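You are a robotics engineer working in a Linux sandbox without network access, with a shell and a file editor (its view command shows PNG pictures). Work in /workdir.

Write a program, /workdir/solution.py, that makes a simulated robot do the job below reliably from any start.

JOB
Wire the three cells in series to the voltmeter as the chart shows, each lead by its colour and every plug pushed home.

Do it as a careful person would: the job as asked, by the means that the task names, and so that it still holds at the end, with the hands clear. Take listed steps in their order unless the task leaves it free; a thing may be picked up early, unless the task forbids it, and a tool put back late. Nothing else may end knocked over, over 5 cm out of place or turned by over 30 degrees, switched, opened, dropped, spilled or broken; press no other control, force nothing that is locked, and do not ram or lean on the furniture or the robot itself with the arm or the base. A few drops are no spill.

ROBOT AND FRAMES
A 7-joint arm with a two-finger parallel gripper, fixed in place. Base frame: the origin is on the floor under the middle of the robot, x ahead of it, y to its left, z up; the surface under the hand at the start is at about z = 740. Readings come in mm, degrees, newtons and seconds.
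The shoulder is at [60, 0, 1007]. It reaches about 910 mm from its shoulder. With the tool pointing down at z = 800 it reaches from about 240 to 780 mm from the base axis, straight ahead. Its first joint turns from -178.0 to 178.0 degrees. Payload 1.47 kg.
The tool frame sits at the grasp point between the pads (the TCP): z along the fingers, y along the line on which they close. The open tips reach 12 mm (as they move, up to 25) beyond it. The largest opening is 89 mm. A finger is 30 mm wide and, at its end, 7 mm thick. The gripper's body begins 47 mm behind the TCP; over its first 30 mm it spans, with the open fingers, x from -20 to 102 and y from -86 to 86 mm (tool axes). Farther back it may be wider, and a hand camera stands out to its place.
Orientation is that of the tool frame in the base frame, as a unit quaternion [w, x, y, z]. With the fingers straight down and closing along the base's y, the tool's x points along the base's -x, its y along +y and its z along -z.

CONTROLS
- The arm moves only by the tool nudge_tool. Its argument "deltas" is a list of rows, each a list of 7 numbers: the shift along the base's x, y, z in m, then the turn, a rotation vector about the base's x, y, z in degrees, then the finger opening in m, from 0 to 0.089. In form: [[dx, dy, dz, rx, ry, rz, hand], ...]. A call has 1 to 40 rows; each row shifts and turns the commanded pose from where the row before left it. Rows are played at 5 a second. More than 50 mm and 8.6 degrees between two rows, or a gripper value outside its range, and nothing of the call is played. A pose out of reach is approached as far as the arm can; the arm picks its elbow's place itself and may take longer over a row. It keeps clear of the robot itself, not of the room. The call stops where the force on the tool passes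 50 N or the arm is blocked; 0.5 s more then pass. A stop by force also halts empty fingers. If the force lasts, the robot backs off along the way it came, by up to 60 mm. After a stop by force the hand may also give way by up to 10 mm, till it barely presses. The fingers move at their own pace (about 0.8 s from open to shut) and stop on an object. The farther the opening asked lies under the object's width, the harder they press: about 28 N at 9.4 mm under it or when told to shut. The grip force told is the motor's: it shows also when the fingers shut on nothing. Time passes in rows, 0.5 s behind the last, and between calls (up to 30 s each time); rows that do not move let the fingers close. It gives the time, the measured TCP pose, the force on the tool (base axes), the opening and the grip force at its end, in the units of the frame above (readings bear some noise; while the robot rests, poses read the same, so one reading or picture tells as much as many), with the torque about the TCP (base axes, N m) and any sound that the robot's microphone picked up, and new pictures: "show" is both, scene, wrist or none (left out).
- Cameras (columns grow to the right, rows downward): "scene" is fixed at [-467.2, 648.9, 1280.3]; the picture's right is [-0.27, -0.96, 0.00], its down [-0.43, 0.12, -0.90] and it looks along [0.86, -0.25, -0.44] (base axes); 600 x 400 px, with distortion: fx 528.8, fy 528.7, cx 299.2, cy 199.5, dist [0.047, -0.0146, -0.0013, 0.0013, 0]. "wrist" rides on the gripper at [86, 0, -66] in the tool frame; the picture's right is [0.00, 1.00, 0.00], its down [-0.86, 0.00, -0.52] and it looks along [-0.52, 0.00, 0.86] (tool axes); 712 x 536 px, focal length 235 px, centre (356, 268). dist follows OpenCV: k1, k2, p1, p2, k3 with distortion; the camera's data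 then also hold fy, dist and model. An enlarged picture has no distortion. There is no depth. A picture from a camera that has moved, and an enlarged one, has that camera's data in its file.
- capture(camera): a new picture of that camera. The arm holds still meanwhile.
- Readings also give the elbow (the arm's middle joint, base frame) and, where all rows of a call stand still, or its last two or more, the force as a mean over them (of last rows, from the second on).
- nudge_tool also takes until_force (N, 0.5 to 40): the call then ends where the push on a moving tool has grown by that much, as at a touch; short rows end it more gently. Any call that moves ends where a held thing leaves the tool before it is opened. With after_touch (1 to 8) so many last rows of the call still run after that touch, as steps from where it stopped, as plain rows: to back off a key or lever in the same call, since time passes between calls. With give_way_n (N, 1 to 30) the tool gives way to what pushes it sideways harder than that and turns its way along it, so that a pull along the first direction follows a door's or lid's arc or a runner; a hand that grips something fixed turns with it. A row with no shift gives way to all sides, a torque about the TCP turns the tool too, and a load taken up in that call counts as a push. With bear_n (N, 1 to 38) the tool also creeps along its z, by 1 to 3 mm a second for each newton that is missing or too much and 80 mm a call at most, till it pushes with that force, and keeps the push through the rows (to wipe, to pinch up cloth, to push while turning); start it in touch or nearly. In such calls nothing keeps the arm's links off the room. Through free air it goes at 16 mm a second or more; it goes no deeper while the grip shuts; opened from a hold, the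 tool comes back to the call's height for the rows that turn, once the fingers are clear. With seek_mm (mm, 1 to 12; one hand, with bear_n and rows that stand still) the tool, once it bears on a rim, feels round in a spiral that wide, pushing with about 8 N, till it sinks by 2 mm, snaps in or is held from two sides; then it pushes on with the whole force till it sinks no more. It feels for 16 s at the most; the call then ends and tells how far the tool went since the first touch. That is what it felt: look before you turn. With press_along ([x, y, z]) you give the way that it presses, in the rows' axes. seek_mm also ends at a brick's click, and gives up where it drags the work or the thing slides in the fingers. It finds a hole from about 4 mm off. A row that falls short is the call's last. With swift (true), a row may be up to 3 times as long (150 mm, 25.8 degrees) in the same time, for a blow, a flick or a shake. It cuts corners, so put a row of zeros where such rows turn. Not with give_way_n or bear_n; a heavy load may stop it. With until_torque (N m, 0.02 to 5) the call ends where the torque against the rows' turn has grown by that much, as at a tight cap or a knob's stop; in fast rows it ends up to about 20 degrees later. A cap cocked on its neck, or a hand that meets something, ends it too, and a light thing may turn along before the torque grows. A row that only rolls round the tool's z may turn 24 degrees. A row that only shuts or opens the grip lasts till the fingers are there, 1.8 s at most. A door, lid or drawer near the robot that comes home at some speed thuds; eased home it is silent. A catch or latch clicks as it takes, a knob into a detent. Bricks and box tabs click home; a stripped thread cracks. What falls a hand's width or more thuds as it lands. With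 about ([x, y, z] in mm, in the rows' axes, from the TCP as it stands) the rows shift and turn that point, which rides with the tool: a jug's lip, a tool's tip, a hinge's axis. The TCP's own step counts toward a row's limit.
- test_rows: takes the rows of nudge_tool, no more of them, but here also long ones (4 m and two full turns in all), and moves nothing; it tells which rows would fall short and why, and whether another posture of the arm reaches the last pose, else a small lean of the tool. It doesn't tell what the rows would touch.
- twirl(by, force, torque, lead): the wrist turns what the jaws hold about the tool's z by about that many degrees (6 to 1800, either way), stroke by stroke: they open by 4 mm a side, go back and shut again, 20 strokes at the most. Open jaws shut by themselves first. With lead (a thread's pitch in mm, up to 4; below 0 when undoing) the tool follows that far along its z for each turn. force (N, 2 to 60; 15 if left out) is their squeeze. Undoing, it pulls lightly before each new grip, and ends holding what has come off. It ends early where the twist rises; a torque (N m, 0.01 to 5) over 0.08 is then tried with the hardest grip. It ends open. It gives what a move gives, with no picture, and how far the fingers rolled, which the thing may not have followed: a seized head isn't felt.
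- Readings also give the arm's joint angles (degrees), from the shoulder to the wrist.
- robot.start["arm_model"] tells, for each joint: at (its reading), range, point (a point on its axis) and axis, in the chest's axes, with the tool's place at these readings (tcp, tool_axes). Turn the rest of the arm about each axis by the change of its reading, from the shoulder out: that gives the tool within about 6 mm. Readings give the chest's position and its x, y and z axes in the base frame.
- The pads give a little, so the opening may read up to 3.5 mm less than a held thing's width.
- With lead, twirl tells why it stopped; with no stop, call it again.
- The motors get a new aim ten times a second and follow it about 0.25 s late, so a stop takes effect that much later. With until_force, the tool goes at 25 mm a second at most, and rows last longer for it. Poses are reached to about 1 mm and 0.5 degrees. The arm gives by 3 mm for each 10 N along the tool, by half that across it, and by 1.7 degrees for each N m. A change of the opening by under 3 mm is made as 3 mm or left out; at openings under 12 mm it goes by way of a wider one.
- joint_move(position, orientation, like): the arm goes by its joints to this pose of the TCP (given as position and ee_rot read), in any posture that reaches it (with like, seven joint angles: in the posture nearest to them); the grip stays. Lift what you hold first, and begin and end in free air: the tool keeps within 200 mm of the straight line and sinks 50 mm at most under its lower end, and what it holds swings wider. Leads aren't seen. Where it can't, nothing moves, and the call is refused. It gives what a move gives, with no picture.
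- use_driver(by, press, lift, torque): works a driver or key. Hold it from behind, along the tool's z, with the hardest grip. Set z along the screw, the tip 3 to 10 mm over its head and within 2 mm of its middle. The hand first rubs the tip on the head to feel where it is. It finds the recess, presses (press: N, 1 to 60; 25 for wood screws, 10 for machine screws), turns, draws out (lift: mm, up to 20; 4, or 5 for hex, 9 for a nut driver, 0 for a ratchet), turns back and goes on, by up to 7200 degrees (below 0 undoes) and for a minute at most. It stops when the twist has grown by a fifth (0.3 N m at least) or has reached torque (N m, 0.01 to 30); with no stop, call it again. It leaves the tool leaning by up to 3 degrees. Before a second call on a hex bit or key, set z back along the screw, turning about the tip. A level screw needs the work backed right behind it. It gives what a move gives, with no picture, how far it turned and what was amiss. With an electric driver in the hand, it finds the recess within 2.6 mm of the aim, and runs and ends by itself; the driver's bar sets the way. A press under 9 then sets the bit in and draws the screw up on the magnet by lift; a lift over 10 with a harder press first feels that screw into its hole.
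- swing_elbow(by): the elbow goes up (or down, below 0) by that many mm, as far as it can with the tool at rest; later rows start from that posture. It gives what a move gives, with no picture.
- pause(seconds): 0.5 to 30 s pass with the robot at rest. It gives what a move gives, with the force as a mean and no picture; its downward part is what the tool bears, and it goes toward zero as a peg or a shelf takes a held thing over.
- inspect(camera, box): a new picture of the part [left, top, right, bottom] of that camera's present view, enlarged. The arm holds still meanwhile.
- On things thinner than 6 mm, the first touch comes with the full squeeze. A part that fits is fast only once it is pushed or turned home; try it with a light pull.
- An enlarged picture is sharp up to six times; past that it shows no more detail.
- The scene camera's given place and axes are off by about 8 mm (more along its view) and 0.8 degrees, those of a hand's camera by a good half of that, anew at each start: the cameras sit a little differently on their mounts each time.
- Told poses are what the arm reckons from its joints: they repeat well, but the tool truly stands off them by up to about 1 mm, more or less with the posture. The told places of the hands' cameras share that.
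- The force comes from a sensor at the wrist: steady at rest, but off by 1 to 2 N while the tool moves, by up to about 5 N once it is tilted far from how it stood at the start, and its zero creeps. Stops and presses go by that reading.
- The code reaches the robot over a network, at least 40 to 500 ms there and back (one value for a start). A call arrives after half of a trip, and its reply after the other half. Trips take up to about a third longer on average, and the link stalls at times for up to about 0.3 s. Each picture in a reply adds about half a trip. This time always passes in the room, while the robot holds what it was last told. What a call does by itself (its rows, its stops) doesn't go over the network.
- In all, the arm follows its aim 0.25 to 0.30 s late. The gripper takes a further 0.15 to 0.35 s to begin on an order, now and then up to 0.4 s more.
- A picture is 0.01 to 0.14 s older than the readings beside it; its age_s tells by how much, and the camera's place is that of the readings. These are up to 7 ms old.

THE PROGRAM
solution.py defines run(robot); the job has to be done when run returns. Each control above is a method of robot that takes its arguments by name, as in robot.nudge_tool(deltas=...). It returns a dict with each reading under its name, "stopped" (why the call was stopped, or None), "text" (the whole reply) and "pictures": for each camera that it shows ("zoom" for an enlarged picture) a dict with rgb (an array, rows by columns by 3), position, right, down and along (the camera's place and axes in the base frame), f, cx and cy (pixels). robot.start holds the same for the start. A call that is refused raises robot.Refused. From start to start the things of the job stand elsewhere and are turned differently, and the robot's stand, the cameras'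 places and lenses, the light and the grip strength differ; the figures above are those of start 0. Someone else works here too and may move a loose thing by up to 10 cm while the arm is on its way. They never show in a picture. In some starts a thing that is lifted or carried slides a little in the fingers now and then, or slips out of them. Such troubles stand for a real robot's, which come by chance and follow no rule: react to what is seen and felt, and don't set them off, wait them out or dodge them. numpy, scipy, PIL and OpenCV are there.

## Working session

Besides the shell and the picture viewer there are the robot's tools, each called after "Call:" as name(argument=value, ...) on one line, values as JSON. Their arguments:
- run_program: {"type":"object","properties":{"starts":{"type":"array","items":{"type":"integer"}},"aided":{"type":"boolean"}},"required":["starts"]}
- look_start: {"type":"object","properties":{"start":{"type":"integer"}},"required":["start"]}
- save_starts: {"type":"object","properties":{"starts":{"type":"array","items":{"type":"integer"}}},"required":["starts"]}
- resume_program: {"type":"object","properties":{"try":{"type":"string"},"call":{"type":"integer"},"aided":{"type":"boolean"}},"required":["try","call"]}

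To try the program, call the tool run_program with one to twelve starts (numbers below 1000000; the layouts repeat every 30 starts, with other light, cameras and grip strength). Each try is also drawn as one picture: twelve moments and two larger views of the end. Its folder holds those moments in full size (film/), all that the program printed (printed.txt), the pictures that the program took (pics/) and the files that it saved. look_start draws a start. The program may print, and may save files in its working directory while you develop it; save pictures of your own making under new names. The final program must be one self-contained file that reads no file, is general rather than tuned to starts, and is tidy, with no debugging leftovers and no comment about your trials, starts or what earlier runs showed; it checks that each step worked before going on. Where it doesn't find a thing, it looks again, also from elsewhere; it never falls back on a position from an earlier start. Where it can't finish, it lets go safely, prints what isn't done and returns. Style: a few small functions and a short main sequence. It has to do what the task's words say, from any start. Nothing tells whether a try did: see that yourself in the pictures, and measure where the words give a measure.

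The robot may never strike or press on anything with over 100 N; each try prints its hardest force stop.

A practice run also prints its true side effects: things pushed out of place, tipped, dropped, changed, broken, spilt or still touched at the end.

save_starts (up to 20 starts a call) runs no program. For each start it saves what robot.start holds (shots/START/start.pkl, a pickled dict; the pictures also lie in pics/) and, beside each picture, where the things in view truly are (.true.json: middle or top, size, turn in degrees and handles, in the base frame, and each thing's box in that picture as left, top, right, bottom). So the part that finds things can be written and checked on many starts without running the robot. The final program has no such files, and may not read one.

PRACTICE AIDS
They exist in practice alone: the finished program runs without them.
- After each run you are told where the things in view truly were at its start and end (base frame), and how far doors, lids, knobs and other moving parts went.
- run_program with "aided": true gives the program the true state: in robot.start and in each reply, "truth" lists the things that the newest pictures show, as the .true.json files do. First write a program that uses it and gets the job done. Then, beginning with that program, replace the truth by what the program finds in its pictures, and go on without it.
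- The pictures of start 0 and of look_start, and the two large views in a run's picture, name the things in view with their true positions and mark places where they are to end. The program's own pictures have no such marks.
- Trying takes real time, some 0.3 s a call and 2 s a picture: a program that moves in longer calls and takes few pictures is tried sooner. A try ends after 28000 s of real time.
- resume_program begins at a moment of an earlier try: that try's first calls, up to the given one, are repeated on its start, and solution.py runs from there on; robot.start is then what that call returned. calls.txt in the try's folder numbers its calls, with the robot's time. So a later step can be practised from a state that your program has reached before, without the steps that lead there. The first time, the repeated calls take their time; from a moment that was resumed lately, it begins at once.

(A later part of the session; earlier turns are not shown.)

```bash
cd /workdir && cat src/g_plan.py
```

```text
# Points on the outside of the hand in the tool frame, from slices given as (least x, most x, half width, z).
HAND = np.array([(x, y, z) for low, high, half, z in [
    (-15, 15, 20, 26), (-15, 15, 24, 8), (-15, 15, 30, -8), (-15, 15, 37, -22), (-18, 18, 54, -40),
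    (-20, 110, 54, -64), (-38, 110, 54, -80), (-60, 110, 54, -92), (-60, 110, 54, -135)]
    for x in np.linspace(low, high, 7) for y in np.linspace(-half, half, 9)])
HELD = np.array([17.0, 0, -23.5])  # a held plug's middle from the tool: ahead, left, up
LEVEL = tool_axes(0, TILT)  # turns the tool's frame into that of a held plug
HANG = 355.0  # height of the tool at which a short lead hangs free
DANGLE = 48.0  # how far behind the tool it then hangs
# The way (v, h, tilt) that sets its hanging plug down and tips it over with the pin toward the board.
LANDING = ((-50, 350, 35), (-54, 328, 35), (-128, 292, 25), (-183, 235, 15), (-200, 170, 5))

Grip = namedtuple("Grip", "plug pose flip cord cost")  # cord: how far behind the plug's middle its cord is taken
Task = namedtuple("Task", "cost grip side seats")  # a plug that isn't seated is laid in a better place


def clearance(board, seated, pose):
    """Least distance between the hand and the apparatus on the way down to a pose."""
    points = board.local(pose.place + HAND @ tool_axes(pose.yaw, pose.tilt).T)
    points = (points + np.arange(0, 70, 12)[:, None, None] * UP).reshape(-1, 1, 3)
    boxes = solids(seated)
    return np.maximum(boxes[..., 0] - points, points - boxes[..., 1]).max(2).min()


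def clutter(sight, colour, pose):
    """How much of other leads lies where the fingertips come down; a cord right across counts about 1."""
    ahead, left = np.meshgrid(np.arange(-14, 28, 2), np.arange(-24, 25, 2))
    points = pose.place + ahead[..., None] * heading(pose.yaw) + left[..., None] * heading(pose.yaw + 90)
    points[..., 2] = BENCH + 3
    return sight.others(colour, points).sum() / 40


def holding(board, middle, yaw, flip=0, tilt=TILT):
    """The tool's pose that holds a plug with this middle and yaw: from its cord's side or, flipped, from its pin's."""
    place = middle - 4 * heading(yaw) - tool_axes(yaw + flip, tilt) @ ((HELD - [4, 0, 0]) @ LEVEL)
    return Pose(place, board.yaw + wrap(yaw + flip - board.yaw), tilt)


def crossing(plug, along, aside, up):
    """Over how many mm of a stretch along the plug another lead shows at these offsets."""
    return plug.sight.others(plug.colour, plug.world(list(product(range(*along), aside, [up])))).sum() / len(aside)


def pinned(plug):
    """Whether another lead crosses the plug's pin."""
    return crossing(plug, (12, 28), (-4, 4), 1) > 1.5


def covered(plug, pose):
    """Whether another lead lies on the plug so that the fingers would take it too."""
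    return crossing(plug, (-33, 8), (-1, 0, 1), 4) > 2 or (pinned(plug) and clutter(plug.sight, plug.colour, pose) > 0.9)


def shelter(board, place, sockets):
    """How much the cords from these sockets hang over a place: 1 within the loop of a short lead."""
    u, v, _ = board.local(place)
    spans = [(SOCKETS[name], SOCKETS[name], 0.4) for name in sockets]
    spans += [(SOCKETS[a], SOCKETS[b], 1) for a, b in map(CHART.get, SHORT) if {a, b} <= sockets]
    across = max((most * np.clip(2 + min(u - left, right - u) / 20, 0, 1) for left, right, most in spans), default=0)
    return across * np.clip((v + 170) / 35, 0, 1)


def body_grip(board, seated, plug, flip, tried):
    """The grip on a plug's body. If it last sat pitched in the fingers, they now lean half as far that way."""
    pitch = 0 if flip else sum(old.plug.pitch for old in tried if old.plug.socket == plug.socket)
    pose = holding(board, plug.middle, plug.yaw, flip, TILT + np.clip(pitch / 2, -10, 4))
    room = clearance(board, seated, pose)
    cost = clutter(plug.sight, plug.colour, pose) + crossing(plug, (-20, 9), (-3, 0, 3), 8) + 4 * max(0.7 - plug.fit, 0)
    cost += max(16 - room, 0) + 8 * shelter(board, plug.middle, seated) ** 2
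    return Grip(plug, pose, flip, 0, cost if room > 3 else np.inf)


def trace(plug):
    """Follows the cord from the plug: for each 8 mm of its length the place and the direction back to the plug."""
    point, yaw, turns = plug.world([TAIL, 0, -5]), plug.yaw, np.arange(-36, 37, 3)
    for length in range(8, 170 if plug.colour in SHORT else 420, 8):
        rays = np.array([point - np.arange(4, 22, 2)[:, None] * heading(yaw + turn) for turn in turns])
        seen = plug.sight.shade(plug.colour, rays).mean(1) - abs(turns) / 250
        if seen.max() < 0.1 and length > 60:
            return
        yaw += turns[np.argmax(seen)]
        point = point - 8 * heading(yaw)
        yield length, point, yaw


def cord_grips(board, seated, plug):
    """The best grips along the cord behind a plug, by which the plug can be drawn out."""
    grips = []
    for (length, point, yaw), askew in product(trace(plug), (0, -20, 20)):
        turn = (yaw + askew - board.yaw + 90) % 180 - 90
        pose = Pose(point - 2 * heading(board.yaw + turn) + 25.5 * UP, board.yaw + turn, 4.0)
        if length >= 24 and clearance(board, seated, pose) > 10 and board.local(point)[1] > BENCH_EDGE + 25:
            cost = 2 * clutter(plug.sight, plug.colour, pose) + 14 * shelter(board, point, seated) ** 2
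            grips.append(Grip(plug, pose, 0, length - TAIL, cost + length / 150 + abs(askew) / 40))
    return sorted(grips, key=lambda grip: grip.cost)[:10:2]


def strain_cost(arm, pose, side):
    strain = arm.posture(pose, side)[1]
    return strain ** 2 if strain < 1.5 else np.inf


def waiting(colour, seated):
    """The pairs of sockets that are still to be wired before this lead."""
    return [set(CHART[other]) for other in list(CHART)[:list(CHART).index(colour)] if set(CHART[other]) - seated]


def in_the_way(board, colour, place, seated):
    """How much a plug of that colour at the place would hinder the leads that come before it, from 0 to 1."""
    return shelter(board, place + 100 * board.axes[1], set().union(*waiting(colour, seated)))


def home(board, socket):
    return holding(board, board.socket(socket) - SHOULDER_AT * board.axes[1], board.yaw)


def hangs(grip, seated):
    """Whether the grip can lift a whole lead off the bench and go on to a socket."""
    return grip.plug.colour in SHORT and not (grip.cord or grip.flip) and seated.isdisjoint(CHART[grip.plug.colour])


def hanging(arm, board, side, u, v, h, tilt, turn=0.0):
    """The tool's pose at a height from which a held lead hangs over a place."""
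    pose = arm.eased(board.pose(u, v, h, turn, tilt), side)
    return shifted(pose, DANGLE * heading(pose.yaw))


def slack(arm, pose, side):
    """The pose turned by the few degrees that closing jaws take up, if that keeps the wrist off its stop."""
    return arm.eased(pose, side, 172, 7)


def taking(arm, grip, side, tried):
    """What speaks against a grip with the wrist wound to that side."""
    if np.isinf(grip.cost):
        return np.inf
    again = sum(np.linalg.norm(old.pose.place - grip.pose.place) < 20
                for old in tried if bool(old.cord) == bool(grip.cord) and old.plug.colour == grip.plug.colour)
    return grip.cost + 2.5 * again + strain_cost(arm, slack(arm, grip.pose, side), side)


def seating(arm, board, grip, side, seated):
    """The cost of going on from a grip to its socket, and the side to which the wrist is wound there."""
    twist = 0 if hangs(grip, seated) else 2 if grip.plug.colour in SHORT else 0.7
    goal = home(board, grip.plug.socket)
    return min((min(strain_cost(arm, goal, then), 3) + twist * (then != side), then) for then in (-1, 1))


def drawing(arm, board, plug, seated, tried):
    """The ways to draw a plug out by its cord."""
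    return [Task(taking(arm, grip, side, tried), grip, side, False)
            for grip in cord_grips(board, seated, plug) for side in (-1, 1)]


def tasks_for(arm, board, plug, scene, tried):
    """The ways to get on with a plug. Leads go in turn, but one that lies where an earlier one will hang goes first."""
    seated = scene.seated
    grip, flipped = (body_grip(board, seated, plug, flip, tried) for flip in (0, 180))
    whole = hangs(grip, seated)
    ends = [end for end in scene.loose if end is plug or (whole and end.colour == plug.colour)]
    blocks = any(in_the_way(board, plug.colour, end.middle, seated) > 0.3 for end in ends)
    blocks &= sum(old.plug.colour == plug.colour for old in tried) < 3
    tasks = [Task(taking(arm, grip, side, tried) + seating(arm, board, grip, side, seated)[0], grip, side,
                  not (whole and blocks)) for side in (-1, 1)]
    if min(task.cost for task in tasks) > 3:
        tasks += [Task(4 + taking(arm, flipped, side, tried), flipped, side, False) for side in (-1, 1)]
        tasks += [task._replace(cost=5 + task.cost) for task in drawing(arm, board, plug, seated, tried)]
    rank = -6 if blocks else 12 * len(waiting(plug.colour, seated))
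    return [task._replace(cost=rank + task.cost) for task in tasks]


def cheapest(tasks):
    return min((task for task in tasks if np.isfinite(task.cost)), key=lambda task: task.cost, default=None)


def spot_cost(board, colour, middle, yaw, scene):
    """What speaks against laying a plug there: it should be easy to take again and in no other lead's way."""
    pose = holding(board, middle, yaw)
    cost = max(20 - clearance(board, scene.seated, pose), 0) + max(clutter(sight, colour, pose) for sight in scene.sights)
    cost += 6 * shelter(board, middle, scene.seated) + 6 * in_the_way(board, colour, middle, scene.seated)
    others = [(np.linalg.norm(other.middle - middle), other.colour) for other in scene.loose if other.colour != colour]
    return cost + sum(np.interp(distance, (40, 130 if other in SHORT else 70), (5, 0)) for distance, other in others)


def parking(arm, board, plug, scene):
    """For a short lead that is in the way: the u for its other plug and the pose that lays the held one."""
    def park(u):
        middles = board.world([(u, -85, 7), (u + width, -90, 7)])
        pose = holding(board, middles[1], board.yaw)
        side = arm.easier_side(pose)
        cost = sum(spot_cost(board, plug.colour, middle, board.yaw, scene) for middle in middles)
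        cost += sum(min(strain_cost(arm, p, side), 20) for p in (pose, hanging(arm, board, side, u, *LANDING[0])))
        return cost + np.linalg.norm(pose.place - arm.pose.place) / 800, u, pose

    width = 90 if plug.socket == CHART[plug.colour][1] else -90
    return min(map(park, range(-260 - width // 2, 760 - width // 2, 20)), key=lambda spot: spot[0])[1:]


def free_spot(arm, board, grip, side, scene):
    """The tool's pose that lays the held plug, or draws it by its cord, to where it is easy to take again."""
    def lay(u, v):
        middle = board.world([u, v, 7])
        if grip.cord:
            pose = grip.pose._replace(place=board.world([u, v - 50, 29]))
            away = (plug.middle - pose.place) * [1, 1, 0]
            middle = plug.middle - away * max(1 - grip.cord / np.linalg.norm(away), 0)
            yaw = np.degrees(np.arctan2(away[1], away[0]))
        else:
            pose = holding(board, middle, board.yaw, grip.flip)._replace(yaw=board.yaw + grip.flip * side)
            pose = arm.eased(pose, side, 165)
            yaw = pose.yaw - grip.flip
        cost = spot_cost(board, plug.colour, middle, yaw, scene) + min(strain_cost(arm, pose, side), 20)
        cost += max(20 - clearance(board, scene.seated, pose), 0) + 3 * (np.linalg.norm(plug.middle - middle) < 30)
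        cost += np.linalg.norm(pose.place - arm.pose.place) / 400 + abs(u - SOCKETS[plug.socket]) / 600
        for name in scene.seated & set(CHART[plug.colour]):
            cost += max(np.linalg.norm(pose.place - board.socket(name)) + 0.7 * grip.cord - tether, 0)
            cost += 3 * ((u - SOCKETS[name]) * (SOCKETS[plug.socket] - SOCKETS[name]) < 0)
        return cost, pose

    plug = grip.plug
    tether = 215 if plug.colour in SHORT else 780
    return min((lay(u, v) for u in range(-160, 750, 20) for v in (-90, -140, -190)), key=lambda spot: spot[0])[1]
```

```bash
cd /workdir && cat src/h_work.py
```

```text
HOVER = 60.0
SNAG = 7.0  # pull in N at which a carried lead counts as caught
ROUNDS = 40  # grips that are tried before giving up


def set_back(board, pose, v):
    """The pose moved away from the board as far as v, if it is nearer."""
    return shifted(pose, min(v - board.local(pose.place)[1], 0) * board.axes[1])


def holds_plug(arm):
    return arm.hand == 0 and 11 < arm.reply["opening"] < 21.5


def come_over(arm, board, pose, side):
    """Comes down to hover over a pose; the wrist is wound to its last degrees only down there."""
    hover = shifted(pose, HOVER * UP)
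    easy = arm.eased(set_back(board, hover, -70), side)
    return arm.swing(aloft(easy), side) and arm.go(easy, hover, step=25)


def see_lying(arm, board, grip, seated):
    """Looks closely at the plug under the hovering hand and follows it.

    Gives its grip as seen there, at an endless cost if it can't be taken from here, or None if it is gone.
    """
    plug = grip.plug
    for _ in range(3):
        sight, (u, v, _) = Sight(arm.zoom(plug.middle, 45), board, seated, 0.5), board.local(plug.middle)
        near = sight.plugs(plug.colour, board.grid((u - 35, u + 35), (v - 35, v + 35), 7), (0, 45))
        seen = max(near, key=lambda other: other.fit - np.linalg.norm(other.middle - plug.middle) / 100, default=None)
        if seen is None or seen.fit < 0.55:
            return None
        dev_hover(plug, seen)  #DEV
        pose = holding(board, seen.middle, seen.yaw, grip.flip, grip.pose.tilt)
        pose = pose._replace(yaw=arm.pose.yaw + wrap(pose.yaw - arm.pose.yaw))
        if abs(pose.yaw - arm.pose.yaw) > 40 or clearance(board, seated, pose) < 1:
            return grip._replace(plug=seen, cost=np.inf)
        if np.linalg.norm(seen.middle - plug.middle) < 8 and abs(wrap(seen.yaw - plug.yaw)) < 12:
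            return grip._replace(plug=seen, pose=shifted(pose, 2.5 * UP * (clutter(sight, plug.colour, pose) > 0.3)))
        arm.go(shifted(pose, HOVER * UP))
        plug = seen
    return None


def close_on(arm, pose):
    """Comes down to the pose and shuts the fingers, unless they meet something on the way."""
    if arm.go(shifted(pose, 30 * UP), step=15, until_force=5):
        arm.go(pose, step=4, until_force=3)
    if np.linalg.norm(arm.pose.place - pose.place) < 5:
        arm.grip(0)
    dev("grip", arm.reply["opening"], arm.reply["wrist_force"], arm.measured()[0] - pose.place)  #DEV


def second_thoughts(arm, board, planned, seen, scene, tried):
    """The ways to go on if the close look speaks against the planned grip."""
    if np.isinf(seen.cost):
        seen.plug.socket, seen.plug.sight = planned.plug.socket, planned.plug.sight
        return tasks_for(arm, board, seen.plug, scene, tried) if planned.plug in scene.loose else []
    if covered(seen.plug, seen.pose) and sum(bool(old.cord) for old in tried) < 5:
        return drawing(arm, board, planned.plug, scene.seated, tried)
    return []


def take(arm, board, task, scene, tried):
    """Takes hold of the plug, or of its cord if another lead lies on it. Gives the task that is begun, or None."""
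    grip = task.grip
    tried.append(grip)
    if not come_over(arm, board, slack(arm, grip.pose, task.side), task.side):
        return None
    if grip.cord:
        close_on(arm, grip.pose)
        return task if arm.reply["opening"] < 6 else None
    seen = see_lying(arm, board, grip, scene.seated)
    instead = seen and cheapest(second_thoughts(arm, board, grip, seen, scene, tried))
    dev_task(board, instead)  #DEV
    if instead and arm.rise():
        return take(arm, board, instead, scene, tried)
    if instead or not seen or np.isinf(seen.cost):
        return None
    close_on(arm, slack(arm, seen.pose, task.side))
    if holds_plug(arm) and pinned(seen.plug):
        arm.shift(5 * UP - 22 * heading(seen.plug.yaw), step=8, until_force=SNAG)
    return task if holds_plug(arm) else None


def carry(arm, *poses):
    """Brings what is held through the poses; stops where the lead is caught or leaves the fingers."""
    return arm.go(*poses, step=12, until_force=SNAG)


def spread(arm, board, u, side):
    """Lifts the held short lead till it hangs free of all others and lands its other plug in front of u."""
    since = board.local(arm.pose.place - DANGLE * heading(arm.pose.yaw))[0], arm.pose.yaw - board.yaw
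    way = [hanging(arm, board, side, along, -130, HANG, TILT, turn) for along, turn in np.linspace(since, (u, 0), 10)]
    way = [drawn_in(pose) for pose in way] + [hanging(arm, board, side, u, *step) for step in LANDING]
    dev("SPREAD", u, side)  #DEV
    return carry(arm, shifted(arm.pose, HOVER * UP), *way)


def lay_down(arm, board, pose):
    """Puts what is held down at the pose and tells whether it got there."""
    dev("LAY", board.local(pose.place), pose.yaw - board.yaw)  #DEV
    if not carry(arm, shifted(pose, np.clip(arm.pose.place[2] - pose.place[2], 15, HOVER) * UP)):
        return False
    arm.go(shifted(pose, 10 * UP), pose, step=8, until_force=4)
    return True


def let_go(arm):
    """Opens the fingers, near the bench if they hold a plug, and lifts them clear of the cords."""
    if holds_plug(arm) and arm.pose.place[2] > BENCH + 40:
        arm.shift((BENCH + 31 - arm.pose.place[2]) * UP, step=8, until_force=3)
    if arm.hand != OPEN:
        arm.grip(OPEN)
    for pull in (SNAG, 15, 30):
        if arm.rise(step=12, until_force=pull):
            break
        if arm.reply["stopped"]:
            arm.shift(-30 * UP, step=8, until_force=4)
            arm.grip(OPEN + 14)
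            arm.grip(OPEN)
        else:
            arm.shift(-70 * heading(arm.bearing(arm.pose.place)), step=12, until_force=pull)


def find_pin(sample, edge):
    """The side offset and top of the pin's round end where it shows over the body's edge, and how well it fits."""
    turn = np.radians(np.arange(0, 181, 10))
    normals = np.vstack([np.stack([np.cos(turn), np.sin(turn)], 1), [(1, 0), (-1, 0)] * 2])
    rim = 1.9 * normals - [0, 1.9] - np.outer([0] * len(turn) + [0.4, 0.4, 0.8, 0.8], [0, 1])
    tops = np.array(list(product(np.arange(-3, 3.1, 0.1), edge + np.arange(1, 6, 0.1))))
    inside, outside = (sample(tops[:, None] + rim + way * normals) for way in (-0.25, 0.25))
    step = np.minimum(np.abs(inside - outside).max(2) / (outside.mean(2) + 0.01), 0.15) / 0.15
    shown = tops[:, None, 1] + rim[:, 1] > edge + 0.4
    fit = (step * shown).sum(1) / (shown.sum(1) + 4)
    return *tops[np.argmax(fit)], fit.max()


def see_held(arm, colour, reach):
    """The tip in the tool frame and the pitch of the held plug, which stands out by reach; None if it isn't there."""
    view = arm.zoom(arm.pose.place + (HELD + [8, 0, 0]) @ LEVEL @ arm.axes.T, 30)
    tcp, axes = arm.measured()
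    frame, tip = LEVEL @ axes.T, HELD + [TIP + reach, 0, 0]
    origin, rgb = tcp + tip @ frame, view.balanced()
    across_view = np.array([frame[1], np.cross(origin - view.eye, frame[1]) / np.linalg.norm(origin - view.eye)])
    grid = np.stack(np.meshgrid(np.arange(-5, 5.1, 0.2), np.arange(-14, 14, 0.1)), -1)
    filled = np.cumsum(view.sample(colour_map(rgb, colour), origin + grid @ across_view) - 0.5, 0)
    row = int(np.percentile(filled.argmax(0), 35))
    edge = grid[row, 0, 1]
    aside, top, fit = find_pin(lambda places: view.sample(rgb, origin + places @ across_view), edge)
    ahead, _, up = frame @ across_view[1]
    pitch = 3.6 * (top - edge - 3.3) - np.degrees(np.arcsin(ahead)) + 23.5 + 0.45 * top
    if arm.reply["opening"] > 17:
        aside, top, fit, pitch = 0, edge + 3.4, 1, 0
    dev_held(arm, view, colour, edge, top - edge, filled[row].mean(), reach, aside, fit, pitch)  #DEV
    if fit < 0.45:
        pitch = -12  # the pin points so far down that the body hides it
    return ((tip + [0, aside, (top - 1.3) / up]) @ LEVEL, pitch) if filled[row].mean() > 8 else None


def see_hole(arm, board, name):
    """The socket's hole as seen from just before it, or None. Its rim stands out a little, and so shows too low."""
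    view = arm.zoom(board.socket(name), 25)
    pale = view.picture["rgb"].min(2).astype(np.float32)
    template = rings([2.2, 2.6, 3.1, 3.5], [0, 1, 1, 0.45], 4, 8)
    (du, dh), fit = best_match(face_patch(view, pale, board, name, 10, 8), template, 8)
    dev("hole", name, du, dh, fit)  #DEV
    return board.socket(name) + du * board.axes[0] + (dh + 0.6) * UP if fit > 0.45 else None


def push_home(arm, board):
    """Pushes the held plug in, harder if need be, and tells whether it snapped home."""
    for force in (22, 32):
        arm.shift(30 * board.axes[1], step=2, until_force=force)
        dev("push", force, board.local(arm.measured()[0]), arm.reply["wrist_force"] @ board.axes.T, "snap" in arm.reply["text"])  #DEV
        if "snap" in arm.reply["text"]:
            return True
    return False


def seat(arm, board, plug, side):
    """Pushes the held plug home in its socket and lets go of it; else keeps it in front of the socket."""
    inward, reach = board.axes[1], 0.0

    def to_go(hole):
        tcp, axes = arm.measured()
        return hole - tcp - axes @ tip

    for higher in (0, 0.8, -0.8, 1.8):
        there = carry(arm, arm.eased(board.pose(SOCKETS[plug.socket], -135, 92, 0, -5), side, 168))
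        held = there and holds_plug(arm) and see_held(arm, plug.colour, reach)
        if not held:
            return False
        tip, pitch = held
        if not -11 < pitch < 7:
            plug.pitch = pitch
            return False
        tilt = TILT - min(pitch, 4) * (abs(pitch) > 2.5)
        ready = Pose(board.socket(plug.socket) - 18 * inward - tool_axes(board.yaw, tilt) @ tip, board.yaw, tilt)
        if not carry(arm, ready):
            return False
        hole = see_hole(arm, board, plug.socket)
        if hole is None:
            continue
        arm.shift(to_go(hole) - 6 * inward + higher * UP, step=5, until_force=5)
        dev("aim", to_go(hole) @ board.axes.T)  #DEV
        if "dev_scan" in globals() and not reach: dev_scan(arm, board, to_go, hole)  #DEV
        arm.shift((to_go(hole) @ inward + 12) * inward, step=2, until_force=10)
        depth = -to_go(hole) @ inward
        dev("poke", to_go(hole) @ board.axes.T, arm.reply["wrist_force"] @ board.axes.T)  #DEV
        if depth > 4.5 and holds_plug(arm) and ("snap" in arm.reply["text"] or push_home(arm, board)):
            arm.grip(OPEN)
            return True
        if depth < 4.5:
            reach = np.clip(reach - depth, -3, 10)
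        arm.shift((to_go(hole) @ inward - 12) * inward, step=4)
    return False


def mend(arm, board, socket, gap):
    """Takes a plug that stands out of its socket and pushes it home."""
    pose = shifted(home(board, socket), -gap * board.axes[1])
    if come_over(arm, board, pose, arm.easier_side(pose)):
        close_on(arm, pose)
    if holds_plug(arm):
        arm.shift((gap + 18) * board.axes[1], step=2, until_force=30)
        dev("again", socket, board.local(arm.measured()[0]), "snap" in arm.reply["text"])  #DEV
        arm.grip(OPEN)
    let_go(arm)


def lift_out(arm, board, grip, side):
    """Lifts what is held and brings it away from the board; a wide turn is made well clear of the apparatus."""
    lifted = shifted(arm.pose, (15 if grip.cord else HOVER) * UP)
    turn = lifted.yaw - board.yaw
    if grip.cord or (abs(turn) < 70 and not grip.flip):
        return carry(arm, lifted, set_back(board, lifted, -75))
    clear = set_back(board, lifted, -165)
    return carry(arm, lifted, clear, clear._replace(yaw=board.yaw + (grip.flip * side or 45 * np.sign(turn))))


def bring(arm, board, task, scene):
    """Seats the plug that was just taken or else lays it down again. Tells whether it is seated."""
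    grip, side, spot = task.grip, task.side, None
    u = sum(SOCKETS[name] for name in CHART[grip.plug.colour] if name != grip.plug.socket)
    if task.seats:
        side = seating(arm, board, grip, side, scene.seated)[1]
    elif hangs(grip, scene.seated):
        u, spot = parking(arm, board, grip.plug, scene)
        side = arm.easier_side(spot)
    arm.pose = origin = arm.pose._replace(yaw=arm.pose.yaw + 180 * (side - task.side))
    dev("bring", "side", side)  #DEV
    free = spread(arm, board, u, side) if hangs(grip, scene.seated) else lift_out(arm, board, grip, side)
    if free and task.seats and seat(arm, board, grip.plug, side):
        return True
    if grip.cord or holds_plug(arm):
        if arm.reply["stopped"] or not lay_down(arm, board, spot or free_spot(arm, board, grip, side, scene)):
            lay_down(arm, board, origin)
    return False


def work(arm, board, seated, tried):
    """Seats one more plug, or lays one where it is easier to seat. Tells whether there was anything to try."""
    for sure in (0.55, 1):
        scene = survey(arm, board, seated, sure)
        tasks = [task for plug in scene.loose for task in tasks_for(arm, board, plug, scene, tried)]
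        dev_tasks(board, tasks)  #DEV
        dev_task(board, cheapest(tasks))  #DEV
        if cheapest(tasks):
            task = take(arm, board, cheapest(tasks), scene, tried)
            if task and bring(arm, board, task, scene):
                seated.add(task.grip.plug.socket)
            let_go(arm)
            return True
    return False


def wire(arm, board):
    """Seats the plugs, looks each one over and mends what is amiss. Gives the sockets that aren't done."""
    seated, tried = set(), []
    for passes_left in (3, 2, 1, 0):
        while len(seated) < len(SOCKETS) and len(tried) < ROUNDS and work(arm, board, seated, tried):
            pass
        gaps = see_gaps(arm, board)
        print("rounds", len(tried), *(f"{gap:.1f}" for gap in gaps.values()))  #DEV
        amiss = [name for name in SOCKETS if gaps.get(name, np.inf) > 1.5]
        if not passes_left or (seated == set(gaps) and seated.isdisjoint(amiss)):
            return amiss
        seated = set(gaps)
        for name in seated.intersection(amiss):
            mend(arm, board, name, gaps[name])


def run(robot):
    robot = dev_robot(robot)  #DEV
    arm = Arm(robot)
    try:
        board = find_board(arm)
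        if board is None:
            print("Not done: the cells and the meter weren't found, so no lead is plugged in.")
            return
        amiss = wire(arm, board)
        print("Not done: no plug is home in " + ", ".join(amiss) + "." if amiss else "All eight plugs are home.")
    except robot.Refused as refusal:
        print("Not done: the wiring broke off unchecked, as a move was refused:", refusal)
        let_go(arm)
```

```bash
cd /workdir && cat src/f_survey.py src/z_dev.py
```

```text
# Boxes on the bench as (u, v, h) ranges: base plate, meter, cell stands and jars.
SOLIDS = [((-51, 546), (-3, 200), (0, 8)), ((402, 522), (0, 100), (0, 158))] \
    + [((u - 25, u + 79), (0, 100), (0, 76)) for u in (0, 140, 280)] \
    + [((u - 12, u + 79), (12, 90), (0, 180)) for u in (0, 140, 280)]
BENCH_EDGE, BENCH_ENDS = -274, (-375, 810)

Scene = namedtuple("Scene", "loose seated sights")


def solids(seated):
    return np.array(SOLIDS + [((SOCKETS[s] - 8, SOCKETS[s] + 8), (-38, 0), (38, 54)) for s in seated], float)


class Sight:
    """What a view shows on the bench: a map for each colour, without the fingers, the apparatus and the floor."""

    def __init__(self, view, board, seated, dark=0.7):
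        rgb = view.balanced()
        pixels = np.stack(np.meshgrid(np.arange(1, rgb.shape[1], 3), np.arange(1, rgb.shape[0], 3)), -1)
        across, down = np.moveaxis((pixels - view.centre) / view.f, -1, 0)
        eye, rays = board.local(view.eye), view.rays(pixels) @ board.axes.T
        free = (down < 0.075) | ((abs(across) > 0.2 + 0.9 * down) & (down < 0.7))
        free &= eye[1] - rays[..., 1] * eye[2] / rays[..., 2] > BENCH_EDGE
        for box in solids(seated) + [-2, 2]:
            ends = (box - eye[:, None]) / rays[..., None]
            free &= np.maximum(ends.min(-1).max(-1), 0) > ends.max(-1).min(-1)
        free = cv2.resize(free.astype(np.float32), rgb.shape[1::-1])
        around = np.ones((int(15 * view.f / eye[2]) * 2 + 1,) * 2)
        light = np.maximum(cv2.morphologyEx(cv2.blur(rgb.max(2), (3, 3)), cv2.MORPH_CLOSE, around), 0.2)
        self.view, self.shades = view, {colour: colour_map(rgb, colour) * free for colour in SHORT}
        self.shades["black"] = colour_map(rgb / light[..., None], "black", dark) * free

    def shade(self, colour, points):
        return values(self.shades[colour], self.view.pixels(points))

    def others(self, colour, points):
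        return np.max([self.shade(other, points) for other in CHART if other != colour], 0)

    def plugs(self, colour, grid, rolls=(0,)):
        """The plugs of a colour that lie on a 1 mm grid of places."""
        mask = self.view.sample(self.shades[colour], grid) > 0.45
        depth = cv2.GaussianBlur(cv2.distanceTransform(mask.astype(np.uint8), cv2.DIST_L2, 5), (0, 0), 3)
        depth[cv2.dilate((depth > 15).astype(np.uint8), np.ones((61, 61))) > 0] = 0
        found = []
        for _ in range(6):
            peak = np.unravel_index(np.argmax(depth), depth.shape)
            if depth[peak] < 2.8:
                break
            depth[np.linalg.norm(grid - grid[peak], axis=2) < 17] = 0
            found.append(max((fit_lying(self, colour, grid[peak], roll) for roll in rolls), key=lambda plug: plug.fit))
        return [plug for plug in found if plug.fit > 0.45]


def look_from(arm, board, u, v=-96, turn=180, tilt=0):
    """Goes high over the bench; turned round, the camera stands straight above the row of sockets."""
    arm.rise()
    return arm.swing(board.pose(u, v, HIGH + 15, turn, tilt), 1 if turn or u > 200 else -1)


def loose_plugs(board, found, seated):
    """The best of the plugs found, each with its socket: left goes to left, so that no lead is crossed."""
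    loose = []
    for colour, ends in CHART.items():
        sockets, best = [name for name in ends if name not in seated], []
        for plug in sorted(found, key=lambda plug: -plug.fit):
            if plug.colour == colour and all(np.linalg.norm(other.middle - plug.middle) > 19 for other in best):
                best.append(plug)
        best = sorted(best[:len(sockets)], key=lambda plug: board.local(plug.middle)[0])
        if len(best) == 1:
            sockets.sort(key=lambda name: np.linalg.norm(board.socket(name) - best[0].middle))
        for plug, name in zip(best, sockets):
            plug.socket = name
            loose.append(plug)
    return loose


def survey(arm, board, seated, sure):
    """Looks over the bench from both ends, and from more places till each loose plug fits better than sure."""
    ends = sorted([(0,), (510,)], key=lambda end: abs(end[0] - board.local(arm.pose.place)[0]))
    found, sights = [], []
    for station in (*ends, (600, -60, 180, -20), (250,), (-100, -60, 180, -20), (400, -96, 0), (100, -96, 0)):
        look_from(arm, board, *station)
        sights.append(Sight(arm.look(), board, seated))
        grid = board.grid(np.clip([station[0] - 300, station[0] + 300], *BENCH_ENDS), (BENCH_EDGE, 170), 7)
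        found += [plug for colour in CHART for plug in sights[-1].plugs(colour, grid)]
        loose = loose_plugs(board, found, seated)
        if len(sights) > 1 and sum(plug.fit > sure for plug in loose) + len(seated) == len(SOCKETS):
            break
    dev_survey(board, loose, found, sights)  #DEV
    return Scene(loose, seated, sights)


def excess(lengths):
    """By how much each plug stands out beyond the line that the plugs make."""
    along = [SOCKETS[name] for name in lengths]
    slope = np.clip(siegelslopes([*lengths.values()], along)[0], -0.006, 0.006) if len(along) > 4 else 0
    beyond = {name: length - SHOULDER_AT + BACK - slope * (SOCKETS[name] - 245) for name, length in lengths.items()}
    usual = np.clip(np.median([0, *beyond.values()]), -4, 4)
    return {name: length - usual for name, length in beyond.items()}


def standing_out(view, board, colour, name):
    """How far from the face the body of a plug of that colour ends, seen from above the socket; None without one."""
    across, out = np.meshgrid(np.arange(-14, 14, 0.25), np.arange(12, 55, 0.25))
    points = board.world(np.stack([SOCKETS[name] + across, -out, np.full(out.shape, 52)], -1))
    shown = view.sample(colour_map(view.balanced(), colour), points) > 0.5
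    middle = 28 + np.argmax(gaussian_filter1d(shown[:40].mean(0), 16)[28:-28])
    flanks = np.minimum(shown[:, middle - 24:middle - 19].mean(1), shown[:, middle + 20:middle + 25].mean(1))
    body = np.cumsum(flanks - 0.5)
    dev("GAP", name, out[np.argmax(body), 0] - 27, body.max())  #DEV
    return out[np.argmax(body), 0] if body.max() > 12 and np.argmax(body) < len(body) - 8 else None


def see_gaps(arm, board):
    """For each socket with a plug of the right colour in it: how much farther that stands out than the others."""
    lengths, names = {}, list(SOCKETS)
    for pair in zip(names[::2], names[1::2]):
        middle = np.mean([SOCKETS[name] for name in pair])
        look_from(arm, board, middle, -105)
        view = arm.zoom(board.world([middle, -25, 50]), 45)
        lengths.update({name: standing_out(view, board, colour, name)
                        for colour in CHART for name in CHART[colour] if name in pair})
    return excess({name: length for name, length in lengths.items() if length})


import pickle as _pickle
np.set_printoptions(precision=1, suppress=True, linewidth=200)
_D = {"truth": [], "n": 0, "t": 0, "held": [], "log": open("log.txt", "w")}


def _f(x):
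    if isinstance(x, (float, np.floating)):
        return f"{x:.2f}"
    return str(x)


def dev(*words):
    print(f"{_D['n']:3d} {_D['t']:5.0f}s", *map(_f, words), file=_D["log"], flush=True)


def extra(reply):
    skip = ("time", "position", "ee_rot", "wrist_force", "torque", "opening", "grasp_force", "joint angles", "elbow",
            "chest position", "chest axes", "joints allow a turn about the tool's z of", "truth")
    return [l[:200] for l in reply["text"].split("\n") if l.split(":")[0] not in skip]


class dev_robot:
    def __init__(self, robot):
        self._r, self.start, self.Refused = robot, robot.start, robot.Refused

    def __getattr__(self, name):
        def call(**k):
            try:
                r = getattr(self._r, name)(**k)
            except self._r.Refused as e:
                dev("REFUSED", name, str(e)[:300])
                raise
            _D["n"] += 1
            _D["t"] = r.get("time", _D["t"])
            if r.get("pictures") and "truth" in r:
                _D["truth"] = r["truth"]
            if name == "joint_move":
                dev("  swing like", np.round(k["like"]).astype(int), "got", np.round(r["joint angles"]).astype(int), r["stopped"] or "")
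            if "heard" in r["text"]:
                dev("  HEARD", [l for l in r["text"].split("\n") if "heard" in l])
            return r
        return call


def dev_move(arm, poses, short, options):
    r = arm.reply
    if r["stopped"] or short or "DEVALL" in globals():
        dev("  move", "SHORT" if short and not r["stopped"] else "", (r["stopped"] or "")[:90], "left", poses[-1].place - r["position"], "F", r["wrist_force"], "J", np.round(r["joint angles"]).astype(int), "o", r["opening"], extra(r) if short and not r["stopped"] else "")


def true_plug(colour, place):
    T = [t for t in _D["truth"] if t["name"] == colour + " banana plug"]
    return min(T, key=lambda t: np.linalg.norm(t["centre"] - place), default=None)


def _err(p):
    t = true_plug(p.colour, p.middle)
    if t is None:
        return ""
    e = (p.middle - t["centre"]) @ p.axes.T
    return f"<{e[0]:.1f},{e[1]:.1f},{e[2]:.0f},{wrap(p.yaw - t['yaw'] - 90):.0f}>"


def dev_survey(board, loose, found, sights):
    dev("SURVEY", len(sights), len(found), *[f"{p.colour[:3]}({board.local(p.middle)[0]:.0f},{board.local(p.middle)[1]:.0f},{wrap(p.yaw - board.yaw):.0f}) {p.fit:.2f}" for p in sorted(loose, key=lambda p: p.colour)])


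def dev_task(board, task):
    if task:
        dev("TASK", task.grip.plug.colour, board.local(task.grip.plug.middle)[:2].round(), "cord" if task.grip.cord else "flip" if task.grip.flip else "", "side", task.side, "->", task.grip.plug.socket, "seat" if task.seats else "lay", "cost", task.cost, "grip", task.grip.cost)


def dev_hover(plug, seen):
    dev("hover", seen.fit, "roll", seen.roll, (seen.middle - plug.middle) @ plug.axes.T, wrap(seen.yaw - plug.yaw), _err(seen), "clutter", clutter(seen.sight, seen.colour, Pose(seen.world([-17, 0, 0]), seen.yaw, 0)))


def _in_hand(arm, colour):
    tcp, axes = arm.measured()
    t = true_plug(colour, tcp + 25 * axes[:, 2])
    if t is None:
        return None, None
    return tool_axes(0, TILT) @ axes.T @ (t["centre"] - tcp) - HELD, t


def dev_held(arm, view, colour, edge, pin, fill, reach, aside, fit, pitch):
    off, t = _in_hand(arm, colour)
    dev("held", colour, f"edge {edge:.1f} pin {pin:.1f} fill {fill:.0f} fit {fit:.2f} p {pitch:.1f} reach {reach:.1f} y {aside:.1f} z {(edge+pin-1.3)/0.917:.1f} true", off, t and (t["yaw"], t["tilt"]), "o", arm.reply["opening"], "J", np.round(arm.reply["joint angles"]).astype(int))
    _D["held"].append((_D["n"], colour, view.picture, arm.mount, arm.measured(), t))
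    _pickle.dump(_D["held"], open("held.pkl", "wb"))


def dev_tasks(board, tasks):
    best = {}
    for t in sorted(tasks, key=lambda t: t.cost):
        best.setdefault((t.grip.plug.socket, "k" if t.grip.cord else "f" if t.grip.flip else "s" if t.seats else "l"), t)
    dev("opts", *[f"{k[0]}:{k[1]}{'+' if t.side > 0 else '-'}{t.cost:.1f}" for k, t in best.items()])


def dev_spread(arm, board, poses):
    if not carry(arm, *poses[:-4]):
        return False
    arm.look()
    dev("HANG", board.local(arm.measured()[0]).round(), [(t["name"][:3], board.local(t["centre"]).round()) for t in _D["truth"] if "plug" in t["name"] and t["centre"][2] > 765 and board.local(t["centre"])[1] < -15], np.round(arm.reply["joint angles"]).astype(int))
    return carry(arm, *poses[-4:])
```

```bash
cd /workdir && ls; cat ov.sh lg.sh; ./ov.sh 030_start169
```

```text
__pycache__
base.py
boards.pkl
build.sh
cal.pkl
col.py
cov.pkl
cov_old.pkl
crop.py
ed.py
lay.py
lg.sh
lib.py
mont.py
old
ov.sh
pics
probe.py
runs
sheet.py
shots
side.py
solution.py
src
src_old
start0
t_all.py
t_b3.py
t_b4.py
t_blk.py
t_blk2.py
t_board.py
t_box.py
t_cal.py
t_cal2.py
t_cal3.py
t_cov.py
t_cov0.py
t_gap.py
t_hb.py
t_held.py
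t_held0.py
t_held2.py
t_held3.py
t_hov.py
t_ik.py
t_lay.py
t_park.py
t_plan.py
t_plug.py
t_plug0.py
t_reach.py
t_scene.py
t_st.py
t_str.py
t_sur.py
t_sv.py
t_top.py
t_x.py
t_y.py
t_z.py
tri.py
v
zs.py
#!/bin/bash
# overview: tasks with the abnormal events
W=${W:-150} ./lg.sh $1 $2 $3 | grep -E "SURVEY|TASK|HANG|SPREAD|LAY|HEARD|SHORT|force on|again|REFUSED$X" | sed -e '/SURVEY/s/ 0\.[0-9][0-9]//g' -e 's/SURVEY//' -e 's/ cost / c/' -e 's/ grip / g/' -e 's/TASK //' | awk '{$2=""; print}'
#!/bin/bash
# compact log view: lg.sh run_start [from] [to]
awk -v a=${2:-0} -v b=${3:-99999} '$1>=a && $1<=b' runs/$1/log.txt | grep -v "HEARD \['heard: snap'\]" | sed -e 's/the force on the tool changed by as much as was asked; the commanded po[a-z]*/TOUCH/' -e 's/stopped in row/row/' -e 's/  */ /g' -e 's/\[ /[/g' | cut -c1-${W:-210}
35  5 21 bla(-69,-73,2) bla(589,-71,-2) blu(-5,-113,4) blu(114,-112,2) red(182,-103,-26) red(297,-140,-27) ye
35  yellow [252. -49.] side 1 -> Cu1 lay c-5.78 g0.13
42  SPREAD -155 -1
45  LAY [-245. -107. 30.5] 0.00
64  5 18 bla(-69,-73,1) bla(589,-71,-1) blu(-5,-113,3) blu(114,-112,2) red(178,-101,3) red(279,-79,12) yel(-
64  red [279. -79.] side 1 -> V+ seat c0.19 g0.10
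71  SPREAD 334 1
96  4 12 bla(-69,-73,0) bla(589,-72,-2) blu(-5,-113,2) blu(114,-112,2) red(326,-92,17) yel(-245,-90,-7) yel(
96  red [326. -92.] side 1 -> Cu3 seat c0.59 g0.46
121  2 6 bla(-69,-73,1) bla(589,-72,-1) blu(-5,-113,3) blu(114,-112,2) yel(-246,-90,-7) yel(-150,-86,14)
121  blue [114. -112.] side -1 -> Zn3 seat c0.67 g0.58
128  SPREAD 194 1
148  2 5 bla(16,-89,106) bla(589,-72,10) blu(158,-67,22) yel(-246,-90,-7) yel(-150,-87,14)
148  blue [158. -67.] side 1 -> Cu2 seat c0.50 g0.10
173  2 4 bla(16,-89,107) bla(589,-72,10) yel(-245,-89,-7) yel(-150,-86,14)
173  yellow [-245. -89.] side -1 -> Cu1 seat c0.65 g0.58
180  SPREAD 140 -1
206  4 6 bla(16,-90,111) bla(589,-72,11) yel(153,-70,-34)
206  yellow [153. -70.] side -1 -> Zn2 seat c1.10 g0.76
223  4 6 bla(17,-90,113) bla(589,-72,12) yel(153,-70,-35)
223  yellow [153. -70.] side -1 -> Zn2 seat c3.65 g0.80
240  LAY [120. -107. 30.5] -7.90
256  4 6 bla(23,-89,107) bla(589,-72,11) yel(128,-85,-9)
256  black [23. -89.] cord side -1 -> Zn1 lay c0.27 g1.26
262  LAY [-0. -240. 29.] -89.72
287  7 5 bla(-73,-224,81) bla(589,-72,14)
287  black [589. -72.] side 1 -> COM seat c12.08 g0.00
327  7 2 bla(-74,-224,82)
327  black [-74. -224.] side 1 -> Zn1 seat c13.31 g0.29
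353  7 2 bla(-74,-224,82)
353  black [-74. -224.] side 1 -> Zn1 seat c15.81 g0.28
379  7 2 bla(-74,-224,81)
379  black [-74. -224.] flip side -1 -> Zn1 lay c16.41 g0.37
387  LAY [-80. -181. 30.5] -180.00
412  7 2 bla(-86,-189,-1)
412  black [-86. -189.] side -1 -> Zn1 seat c14.75 g0.05
452  7 0
473  7 0
```

```bash
cd /workdir && cat src/b_board.py src/d_cal.py src/e_plug.py; cat t_scene.py lib.py
```

```text
def hues(rgb, low, high, saturation=0.45, value=0.25):
    hsv = cv2.cvtColor(rgb, cv2.COLOR_RGB2HSV)
    return ((hsv[..., 0] - low) % 360 < high - low) & (hsv[..., 1] > saturation) & (hsv[..., 2] > value)


def spot_board(view):
    """The board's rough pose from its coloured discs, dark boxes and blue jars, or None."""
    rgb = view.balanced()
    discs = hues(rgb, -10, 25, value=0.55)
    maps = [cv2.GaussianBlur(m.astype(np.float32), (0, 0), 1.5)
            for m in (discs, rgb.max(2) < 0.5, hues(rgb, 195, 220), rgb.min(2) > 0.6)]
    marks = [[(SOCKETS[s], 0, 46) for s in ("Cu1", "Cu2", "Cu3", "V+")],
             [(u + du, 0, 46) for u in (0, 140, 280, 435) for du in (-20, 27, 74)],
             [(u, 25, 100) for u in (27, 167, 307)],
             [(u, -25, 0) for u in range(0, 500, 60)]]

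    def score(pose):
        board = Board(*pose)
        return sum(w * view.sample(m, board.world(p)[None]).mean()
                   for w, m, p in zip((0.5, 0.2, 0.2, 0.1), maps, marks))

    _, _, stats, middles = cv2.connectedComponentsWithStats(discs.astype(np.uint8))
    places = view.on_level(middles[1:][stats[1:, 4] > 8], SOCKET_Z)
    guesses = []
    for a in places:
        for b in places:
            yaw = np.degrees(np.arctan2(*(b - a)[1::-1])) + 90
            if 80 < np.linalg.norm(b - a) < 400 and (a - view.eye) @ heading(yaw) > 0:
                guesses += [(*(a - SOCKETS[s] * heading(yaw - 90))[:2], yaw) for s in ("Cu1", "Cu2", "Cu3")]
    if not guesses:
        return None
    best = minimize(lambda p: -score(p), max(guesses, key=score), method="Nelder-Mead",
                    options={"initial_simplex": max(guesses, key=score) + np.vstack([np.zeros(3), np.diag([4, 4, 1])])})
    return Board(*best.x) if -best.fun > 0.45 else None


def face_patch(view, image, board, name, half, scale):
    """The face round a socket as seen square on, with scale pixels to the mm."""
    steps = np.arange(-half * scale, half * scale + 1) / scale
    du, dh = np.meshgrid(steps, steps)
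    return view.sample(image, board.socket(name) + du[..., None] * board.axes[0] + dh[..., None] * UP)


def best_match(patch, template, scale):
    """Offset in mm of the template's best place from the patch's middle, and how well it fits."""
    fit = cv2.matchTemplate(patch, template, cv2.TM_CCOEFF_NORMED)
    row, col = np.unravel_index(np.argmax(fit[1:-1, 1:-1]), (fit.shape[0] - 2, fit.shape[1] - 2))
    near = fit[row:row + 3, col:col + 3]
    fine = [0.5 * (a - c) / min(a - 2 * b + c, -1e-9) for a, b, c in (near[1], near[:, 1])]
    return (np.array([col, row]) + 1 + np.clip(fine, -1, 1) - (fit.shape[0] - 1) / 2) / scale, near[1, 1]


def rings(radii, values, half, scale):
    steps = np.arange(-half * scale, half * scale + 1) / scale
    return np.interp(np.hypot(*np.meshgrid(steps, steps)), radii, values).astype(np.float32)


def see_discs(view, board):
    """Pixels of the middles of the socket discs that are in plain view."""
    value, found = view.balanced().max(2), {}
    template = rings([2, 3, 11.3, 12.7], [0.3, 1, 1, 0], 14, 2)
    for name in list(SOCKETS)[:-1]:
        if view.shows(board.socket(name) + np.outer([-30, 30], board.axes[0])):
            (du, dh), fit = best_match(face_patch(view, value, board, name, 30, 2), template, 2)
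            if fit > 0.88:
                found[name] = view.pixels(board.socket(name) + du * board.axes[0] + dh * UP)
    return found


def see_fingers(arm):
    """The point between the fingertips, a picture of it and the pixel column at which it shows."""
    view = arm.zoom(arm.pose.place + 24 * arm.axes[:, 2], 38)
    tcp, axes = arm.measured()
    middle = tcp + 24 * axes[:, 2]
    x, y = np.arange(-8.0, 9), np.arange(-32, 32, 0.1)
    points = middle + x[:, None, None] * axes[:, 0] + y[:, None] * axes[:, 1]
    dark = (view.sample(view.balanced().max(2), points) < 0.4).mean(0)
    slope = np.gradient(gaussian_filter1d(dark, 4))
    pairs = (slope - slope[:, None]) * (abs(y - y[:, None] - arm.hand) < 5)
    left, right = y[list(np.unravel_index(np.argmax(pairs), pairs.shape))]
    dev("gap", pairs.max(), right - left, (left + right) / 2)  #DEV
    if pairs.max() < 0.08:
        return []
    return [(middle, view.picture, view.pixels(middle + (left + right) / 2 * axes[:, 1])[0])]


def calibrate(views, fingers, board):
    """Fits the board's pose and the camera's mount to the discs in several views and to the fingertips."""
    sights = [(view.picture, see_discs(view, board)) for view in views]

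    def misfit(x):
        errors = [x[3:6] / 1.5, x[6:] / 10]
        for picture, discs in sights:
            view = View(picture, x[3:])
            for name, pixel in discs.items():
                place = Board(*x[:3]).socket(name)
                errors.append((view.pixels(place) - pixel) * np.linalg.norm(place - view.eye) / view.f)
        for place, picture, column in fingers:
            view = View(picture, x[3:])
            errors.append(np.repeat(view.pixels(place)[0] - column, 50) * np.linalg.norm(place - view.eye) / view.f)
        return np.concatenate(errors)

    fit = least_squares(misfit, [*board.origin[:2], board.yaw, *np.zeros(6)], loss="soft_l1", f_scale=1.5)
    dev("cal", fit.x, [len(d) for _, d in sights], fit.fun[6:].std())  #DEV
    return Board(*fit.x[:3]), fit.x[3:], sum(len(discs) for _, discs in sights)


def find_board(arm):
    """Spots the board, then measures it and the camera's mount from nearby."""
    board = spot_board(View(arm.robot.start["pictures"]["wrist"]))
    for bearing in (45, 75, 15, 105, -15):
        if board is not None:
            arm.swing(board.pose(245, -130, HIGH, -20, 0), -1)
            arm.grip(OPEN)
            views = [arm.look()]
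            board = spot_board(views[0])
        if board is not None:
            arm.go(board.pose(245, -240, 110, -20, 0))
            fingers = see_fingers(arm)
            for pose in (board.pose(40, -150, 110, -25, 30), board.pose(170, -130, 100, -35, 10),
                         board.pose(400, -170, 190, -45, 5), board.pose(330, -120, 90, -40, 30)):
                arm.go(pose)
                views.append(arm.look())
            for _ in range(2):
                board, arm.mount, count = calibrate([View(view.picture, arm.mount) for view in views], fingers, board)
            if count >= 10:
                return board
        arm.rise()
        arm.swing(Pose(arm.chest + 420 * heading(bearing) + 100 * UP, bearing - 25, 0), -1)
        board = spot_board(arm.look())
    return None


# A plug along its own axis, from its middle: relief -27.5 to -17.5, body to 9.5, pin to 27.5.
TIP, SHOULDER_AT, BACK, TAIL = 27.5, 9.5, -17.5, -27.5
BODY = np.array([(x, y, z) for x in (BACK + 2, SHOULDER_AT - 2) for y in (-5, 5) for z in (-5, 5)])
HUES = {"red": (-20, 12), "yellow": (36, 65), "blue": (205, 250)}


class Plug:
    def __init__(self, colour, middle, yaw, roll=0.0):
        self.colour, self.middle, self.yaw, self.roll = colour, np.array(middle), yaw, roll
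        self.axes = Rotation.from_euler("ZX", [yaw, roll], degrees=True).as_matrix().T
        self.fit, self.sight, self.socket = 0.0, None, None
        self.pitch = 0.0  # how far its pin pointed up in the fingers, where that was too far to seat it

    def world(self, points):
        return self.middle + np.asarray(points, float) @ self.axes


def colour_map(rgb, colour, dark=0.6):
    """How much each pixel looks like a lead of that colour, from 0 to 1; black begins under the value dark."""
    hue, saturation, value = cv2.split(cv2.cvtColor(cv2.GaussianBlur(rgb, (0, 0), 0.6), cv2.COLOR_RGB2HSV))
    if colour == "black":
        return np.clip((dark - value) / 0.2, 0, 1) * np.clip((0.16 - saturation * value) / 0.06, 0, 1)
    low, high = HUES[colour]
    return np.clip((saturation - 0.15) / 0.4, 0, 1) * ((hue - low) % 360 < high - low) * np.clip(value / 0.15, 0, 1)


def outline(view, plug, count=48):
    """Pixels round the silhouette of the plug's body, their outward normals and the pixels per mm."""
    scale = view.f / ((plug.middle - view.eye) @ view.axes[2])
    corners = view.pixels(plug.world(BODY))
    turn = np.linspace(0, 2 * np.pi, 24, endpoint=False)
    rounded = corners[:, None] + 2 * scale * np.stack([np.cos(turn), np.sin(turn)], 1)
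    hull = rounded.reshape(-1, 2)[cv2.convexHull(rounded.reshape(-1, 2).astype(np.float32), returnPoints=False)[:, 0]]
    sides = np.roll(hull, -1, 0) - hull
    ends = np.cumsum(np.linalg.norm(sides, axis=1))
    along = np.linspace(0, ends[-1], count, endpoint=False)
    i = np.searchsorted(ends, along, side="right")
    sides = sides[i] / np.linalg.norm(sides[i], axis=1, keepdims=True)
    return np.roll(hull, -1, 0)[i] - sides * (ends[i] - along)[:, None], sides[:, ::-1] * [1, -1], scale


def values(image, pixels):
    return cv2.remap(image, np.clip(pixels, -1e4, 1e4).reshape(1, -1, 2).astype(np.float32), None,
                     cv2.INTER_LINEAR).reshape(pixels.shape[:-1])


def likeness(view, shade, plug):
    """How well a colour map shows the plug: body filled, edge clear, relief at the tail and none at the pin."""
    edge, normal, scale = outline(view, plug)
    steps = np.array([0.5, 1.5, 3.0])[:, None, None] * scale * normal
    body = values(shade, edge - steps).mean() - values(shade, edge + steps).mean()
    tail = values(shade, view.pixels(plug.world([(x, 0, 0) for x in (-24, -27, -30, -34)]))).mean()
    pin = values(shade, view.pixels(plug.world([(x, 0, 0) for x in (22, 25, 29, 32)]))).mean()
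    return 0.8 * body + 0.2 * (tail - pin)


def fit_lying(sight, colour, place, roll):
    """The best pose of a plug that lies on the bench, on a face or on an edge, with its body near the place."""
    view, shade = sight.view, sight.shades[colour]

    def plug(x):
        return Plug(colour, np.array([x[0], x[1], BENCH + 7 / heading(roll)[0]]) + 4 * heading(x[2]), x[2], roll)

    def refine(guesses):
        x = np.array(max(guesses, key=lambda x: likeness(view, shade, plug(x))))
        return minimize(lambda x: -likeness(view, shade, plug(x)), x, method="Nelder-Mead",
                        options={"initial_simplex": x + np.vstack([np.zeros(3), np.diag([2, 2, 8])]),
                                 "xatol": 0.15, "fatol": 1e-3})

    rough = refine([[*place[:2], yaw] for yaw in range(0, 360, 15)]).x
    best = refine([rough + ahead * heading(rough[2]) + [0, 0, flip] for ahead in range(-12, 13) for flip in (0, 180)])
    found = plug(best.x)
    found.fit, found.sight = -best.fun, sight
    return found


"""t_scene.py run call seated... : plan offline from the survey ending at that call"""
from crop import *
class R: pass
def scene(run,n,seated):
    st=int(run.split('start')[1]); b,m=cal(run)
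    r=R(); r.start=pickle.load(open(f'shots/{st%30}/start.pkl','rb')); a=Arm(r); found=[];sights=[]
    for k in (n-3,n):
        v=View(pic(run,k)[0],m); s=Sight(v,b,seated); u=int(b.local(v.eye)[0]); sights.append(s)
        found+=[p for c in CHART for p in s.plugs(c,b.grid((u-300,u+300),(BENCH_EDGE,170),7))]
    return a,b,Scene(loose_plugs(b,found,seated),seated,sights)
if __name__=='__main__':
    run,n=sys.argv[1],int(sys.argv[2]); seated=set(sys.argv[3].split(',')) if len(sys.argv)>3 else set()
    if sys.argv[3:4] and sys.argv[3][0]=='-': seated=set(SOCKETS)-set(sys.argv[3][1:].split(','))
    a,b,sc=scene(run,n,seated); t=time.time()
    T=sorted([x for p in sc.loose for x in tasks_for(a,b,p,sc,[])],key=lambda t:t.cost); print(time.time()-t)
    for x in T[:8]:
        g=x.grip; a.pose=g.pose
        print(g.plug.socket,round(x.cost,1),'side',x.side,'cord',g.cord,'flip',g.flip,b.local(g.pose.place).round(),round(g.pose.yaw-b.yaw), '' if x.seats or np.isinf(x.cost) else b.local(free_spot(a,b,g,x.side,sc).place).round())
    for p in sc.loose: print(p.socket,[tuple(b.local(q)[:2].round().astype(int).tolist()) for l,q,y in trace(p)][::4])
import pickle,sys,glob,json,time
for _f in sorted(glob.glob('/workdir/src/[a-y]_*.py')): exec(''.join(l for l in open(_f) if '#DEV' not in l))
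from tri import load
from PIL import Image
np.set_printoptions(precision=2,suppress=True,linewidth=200)
```

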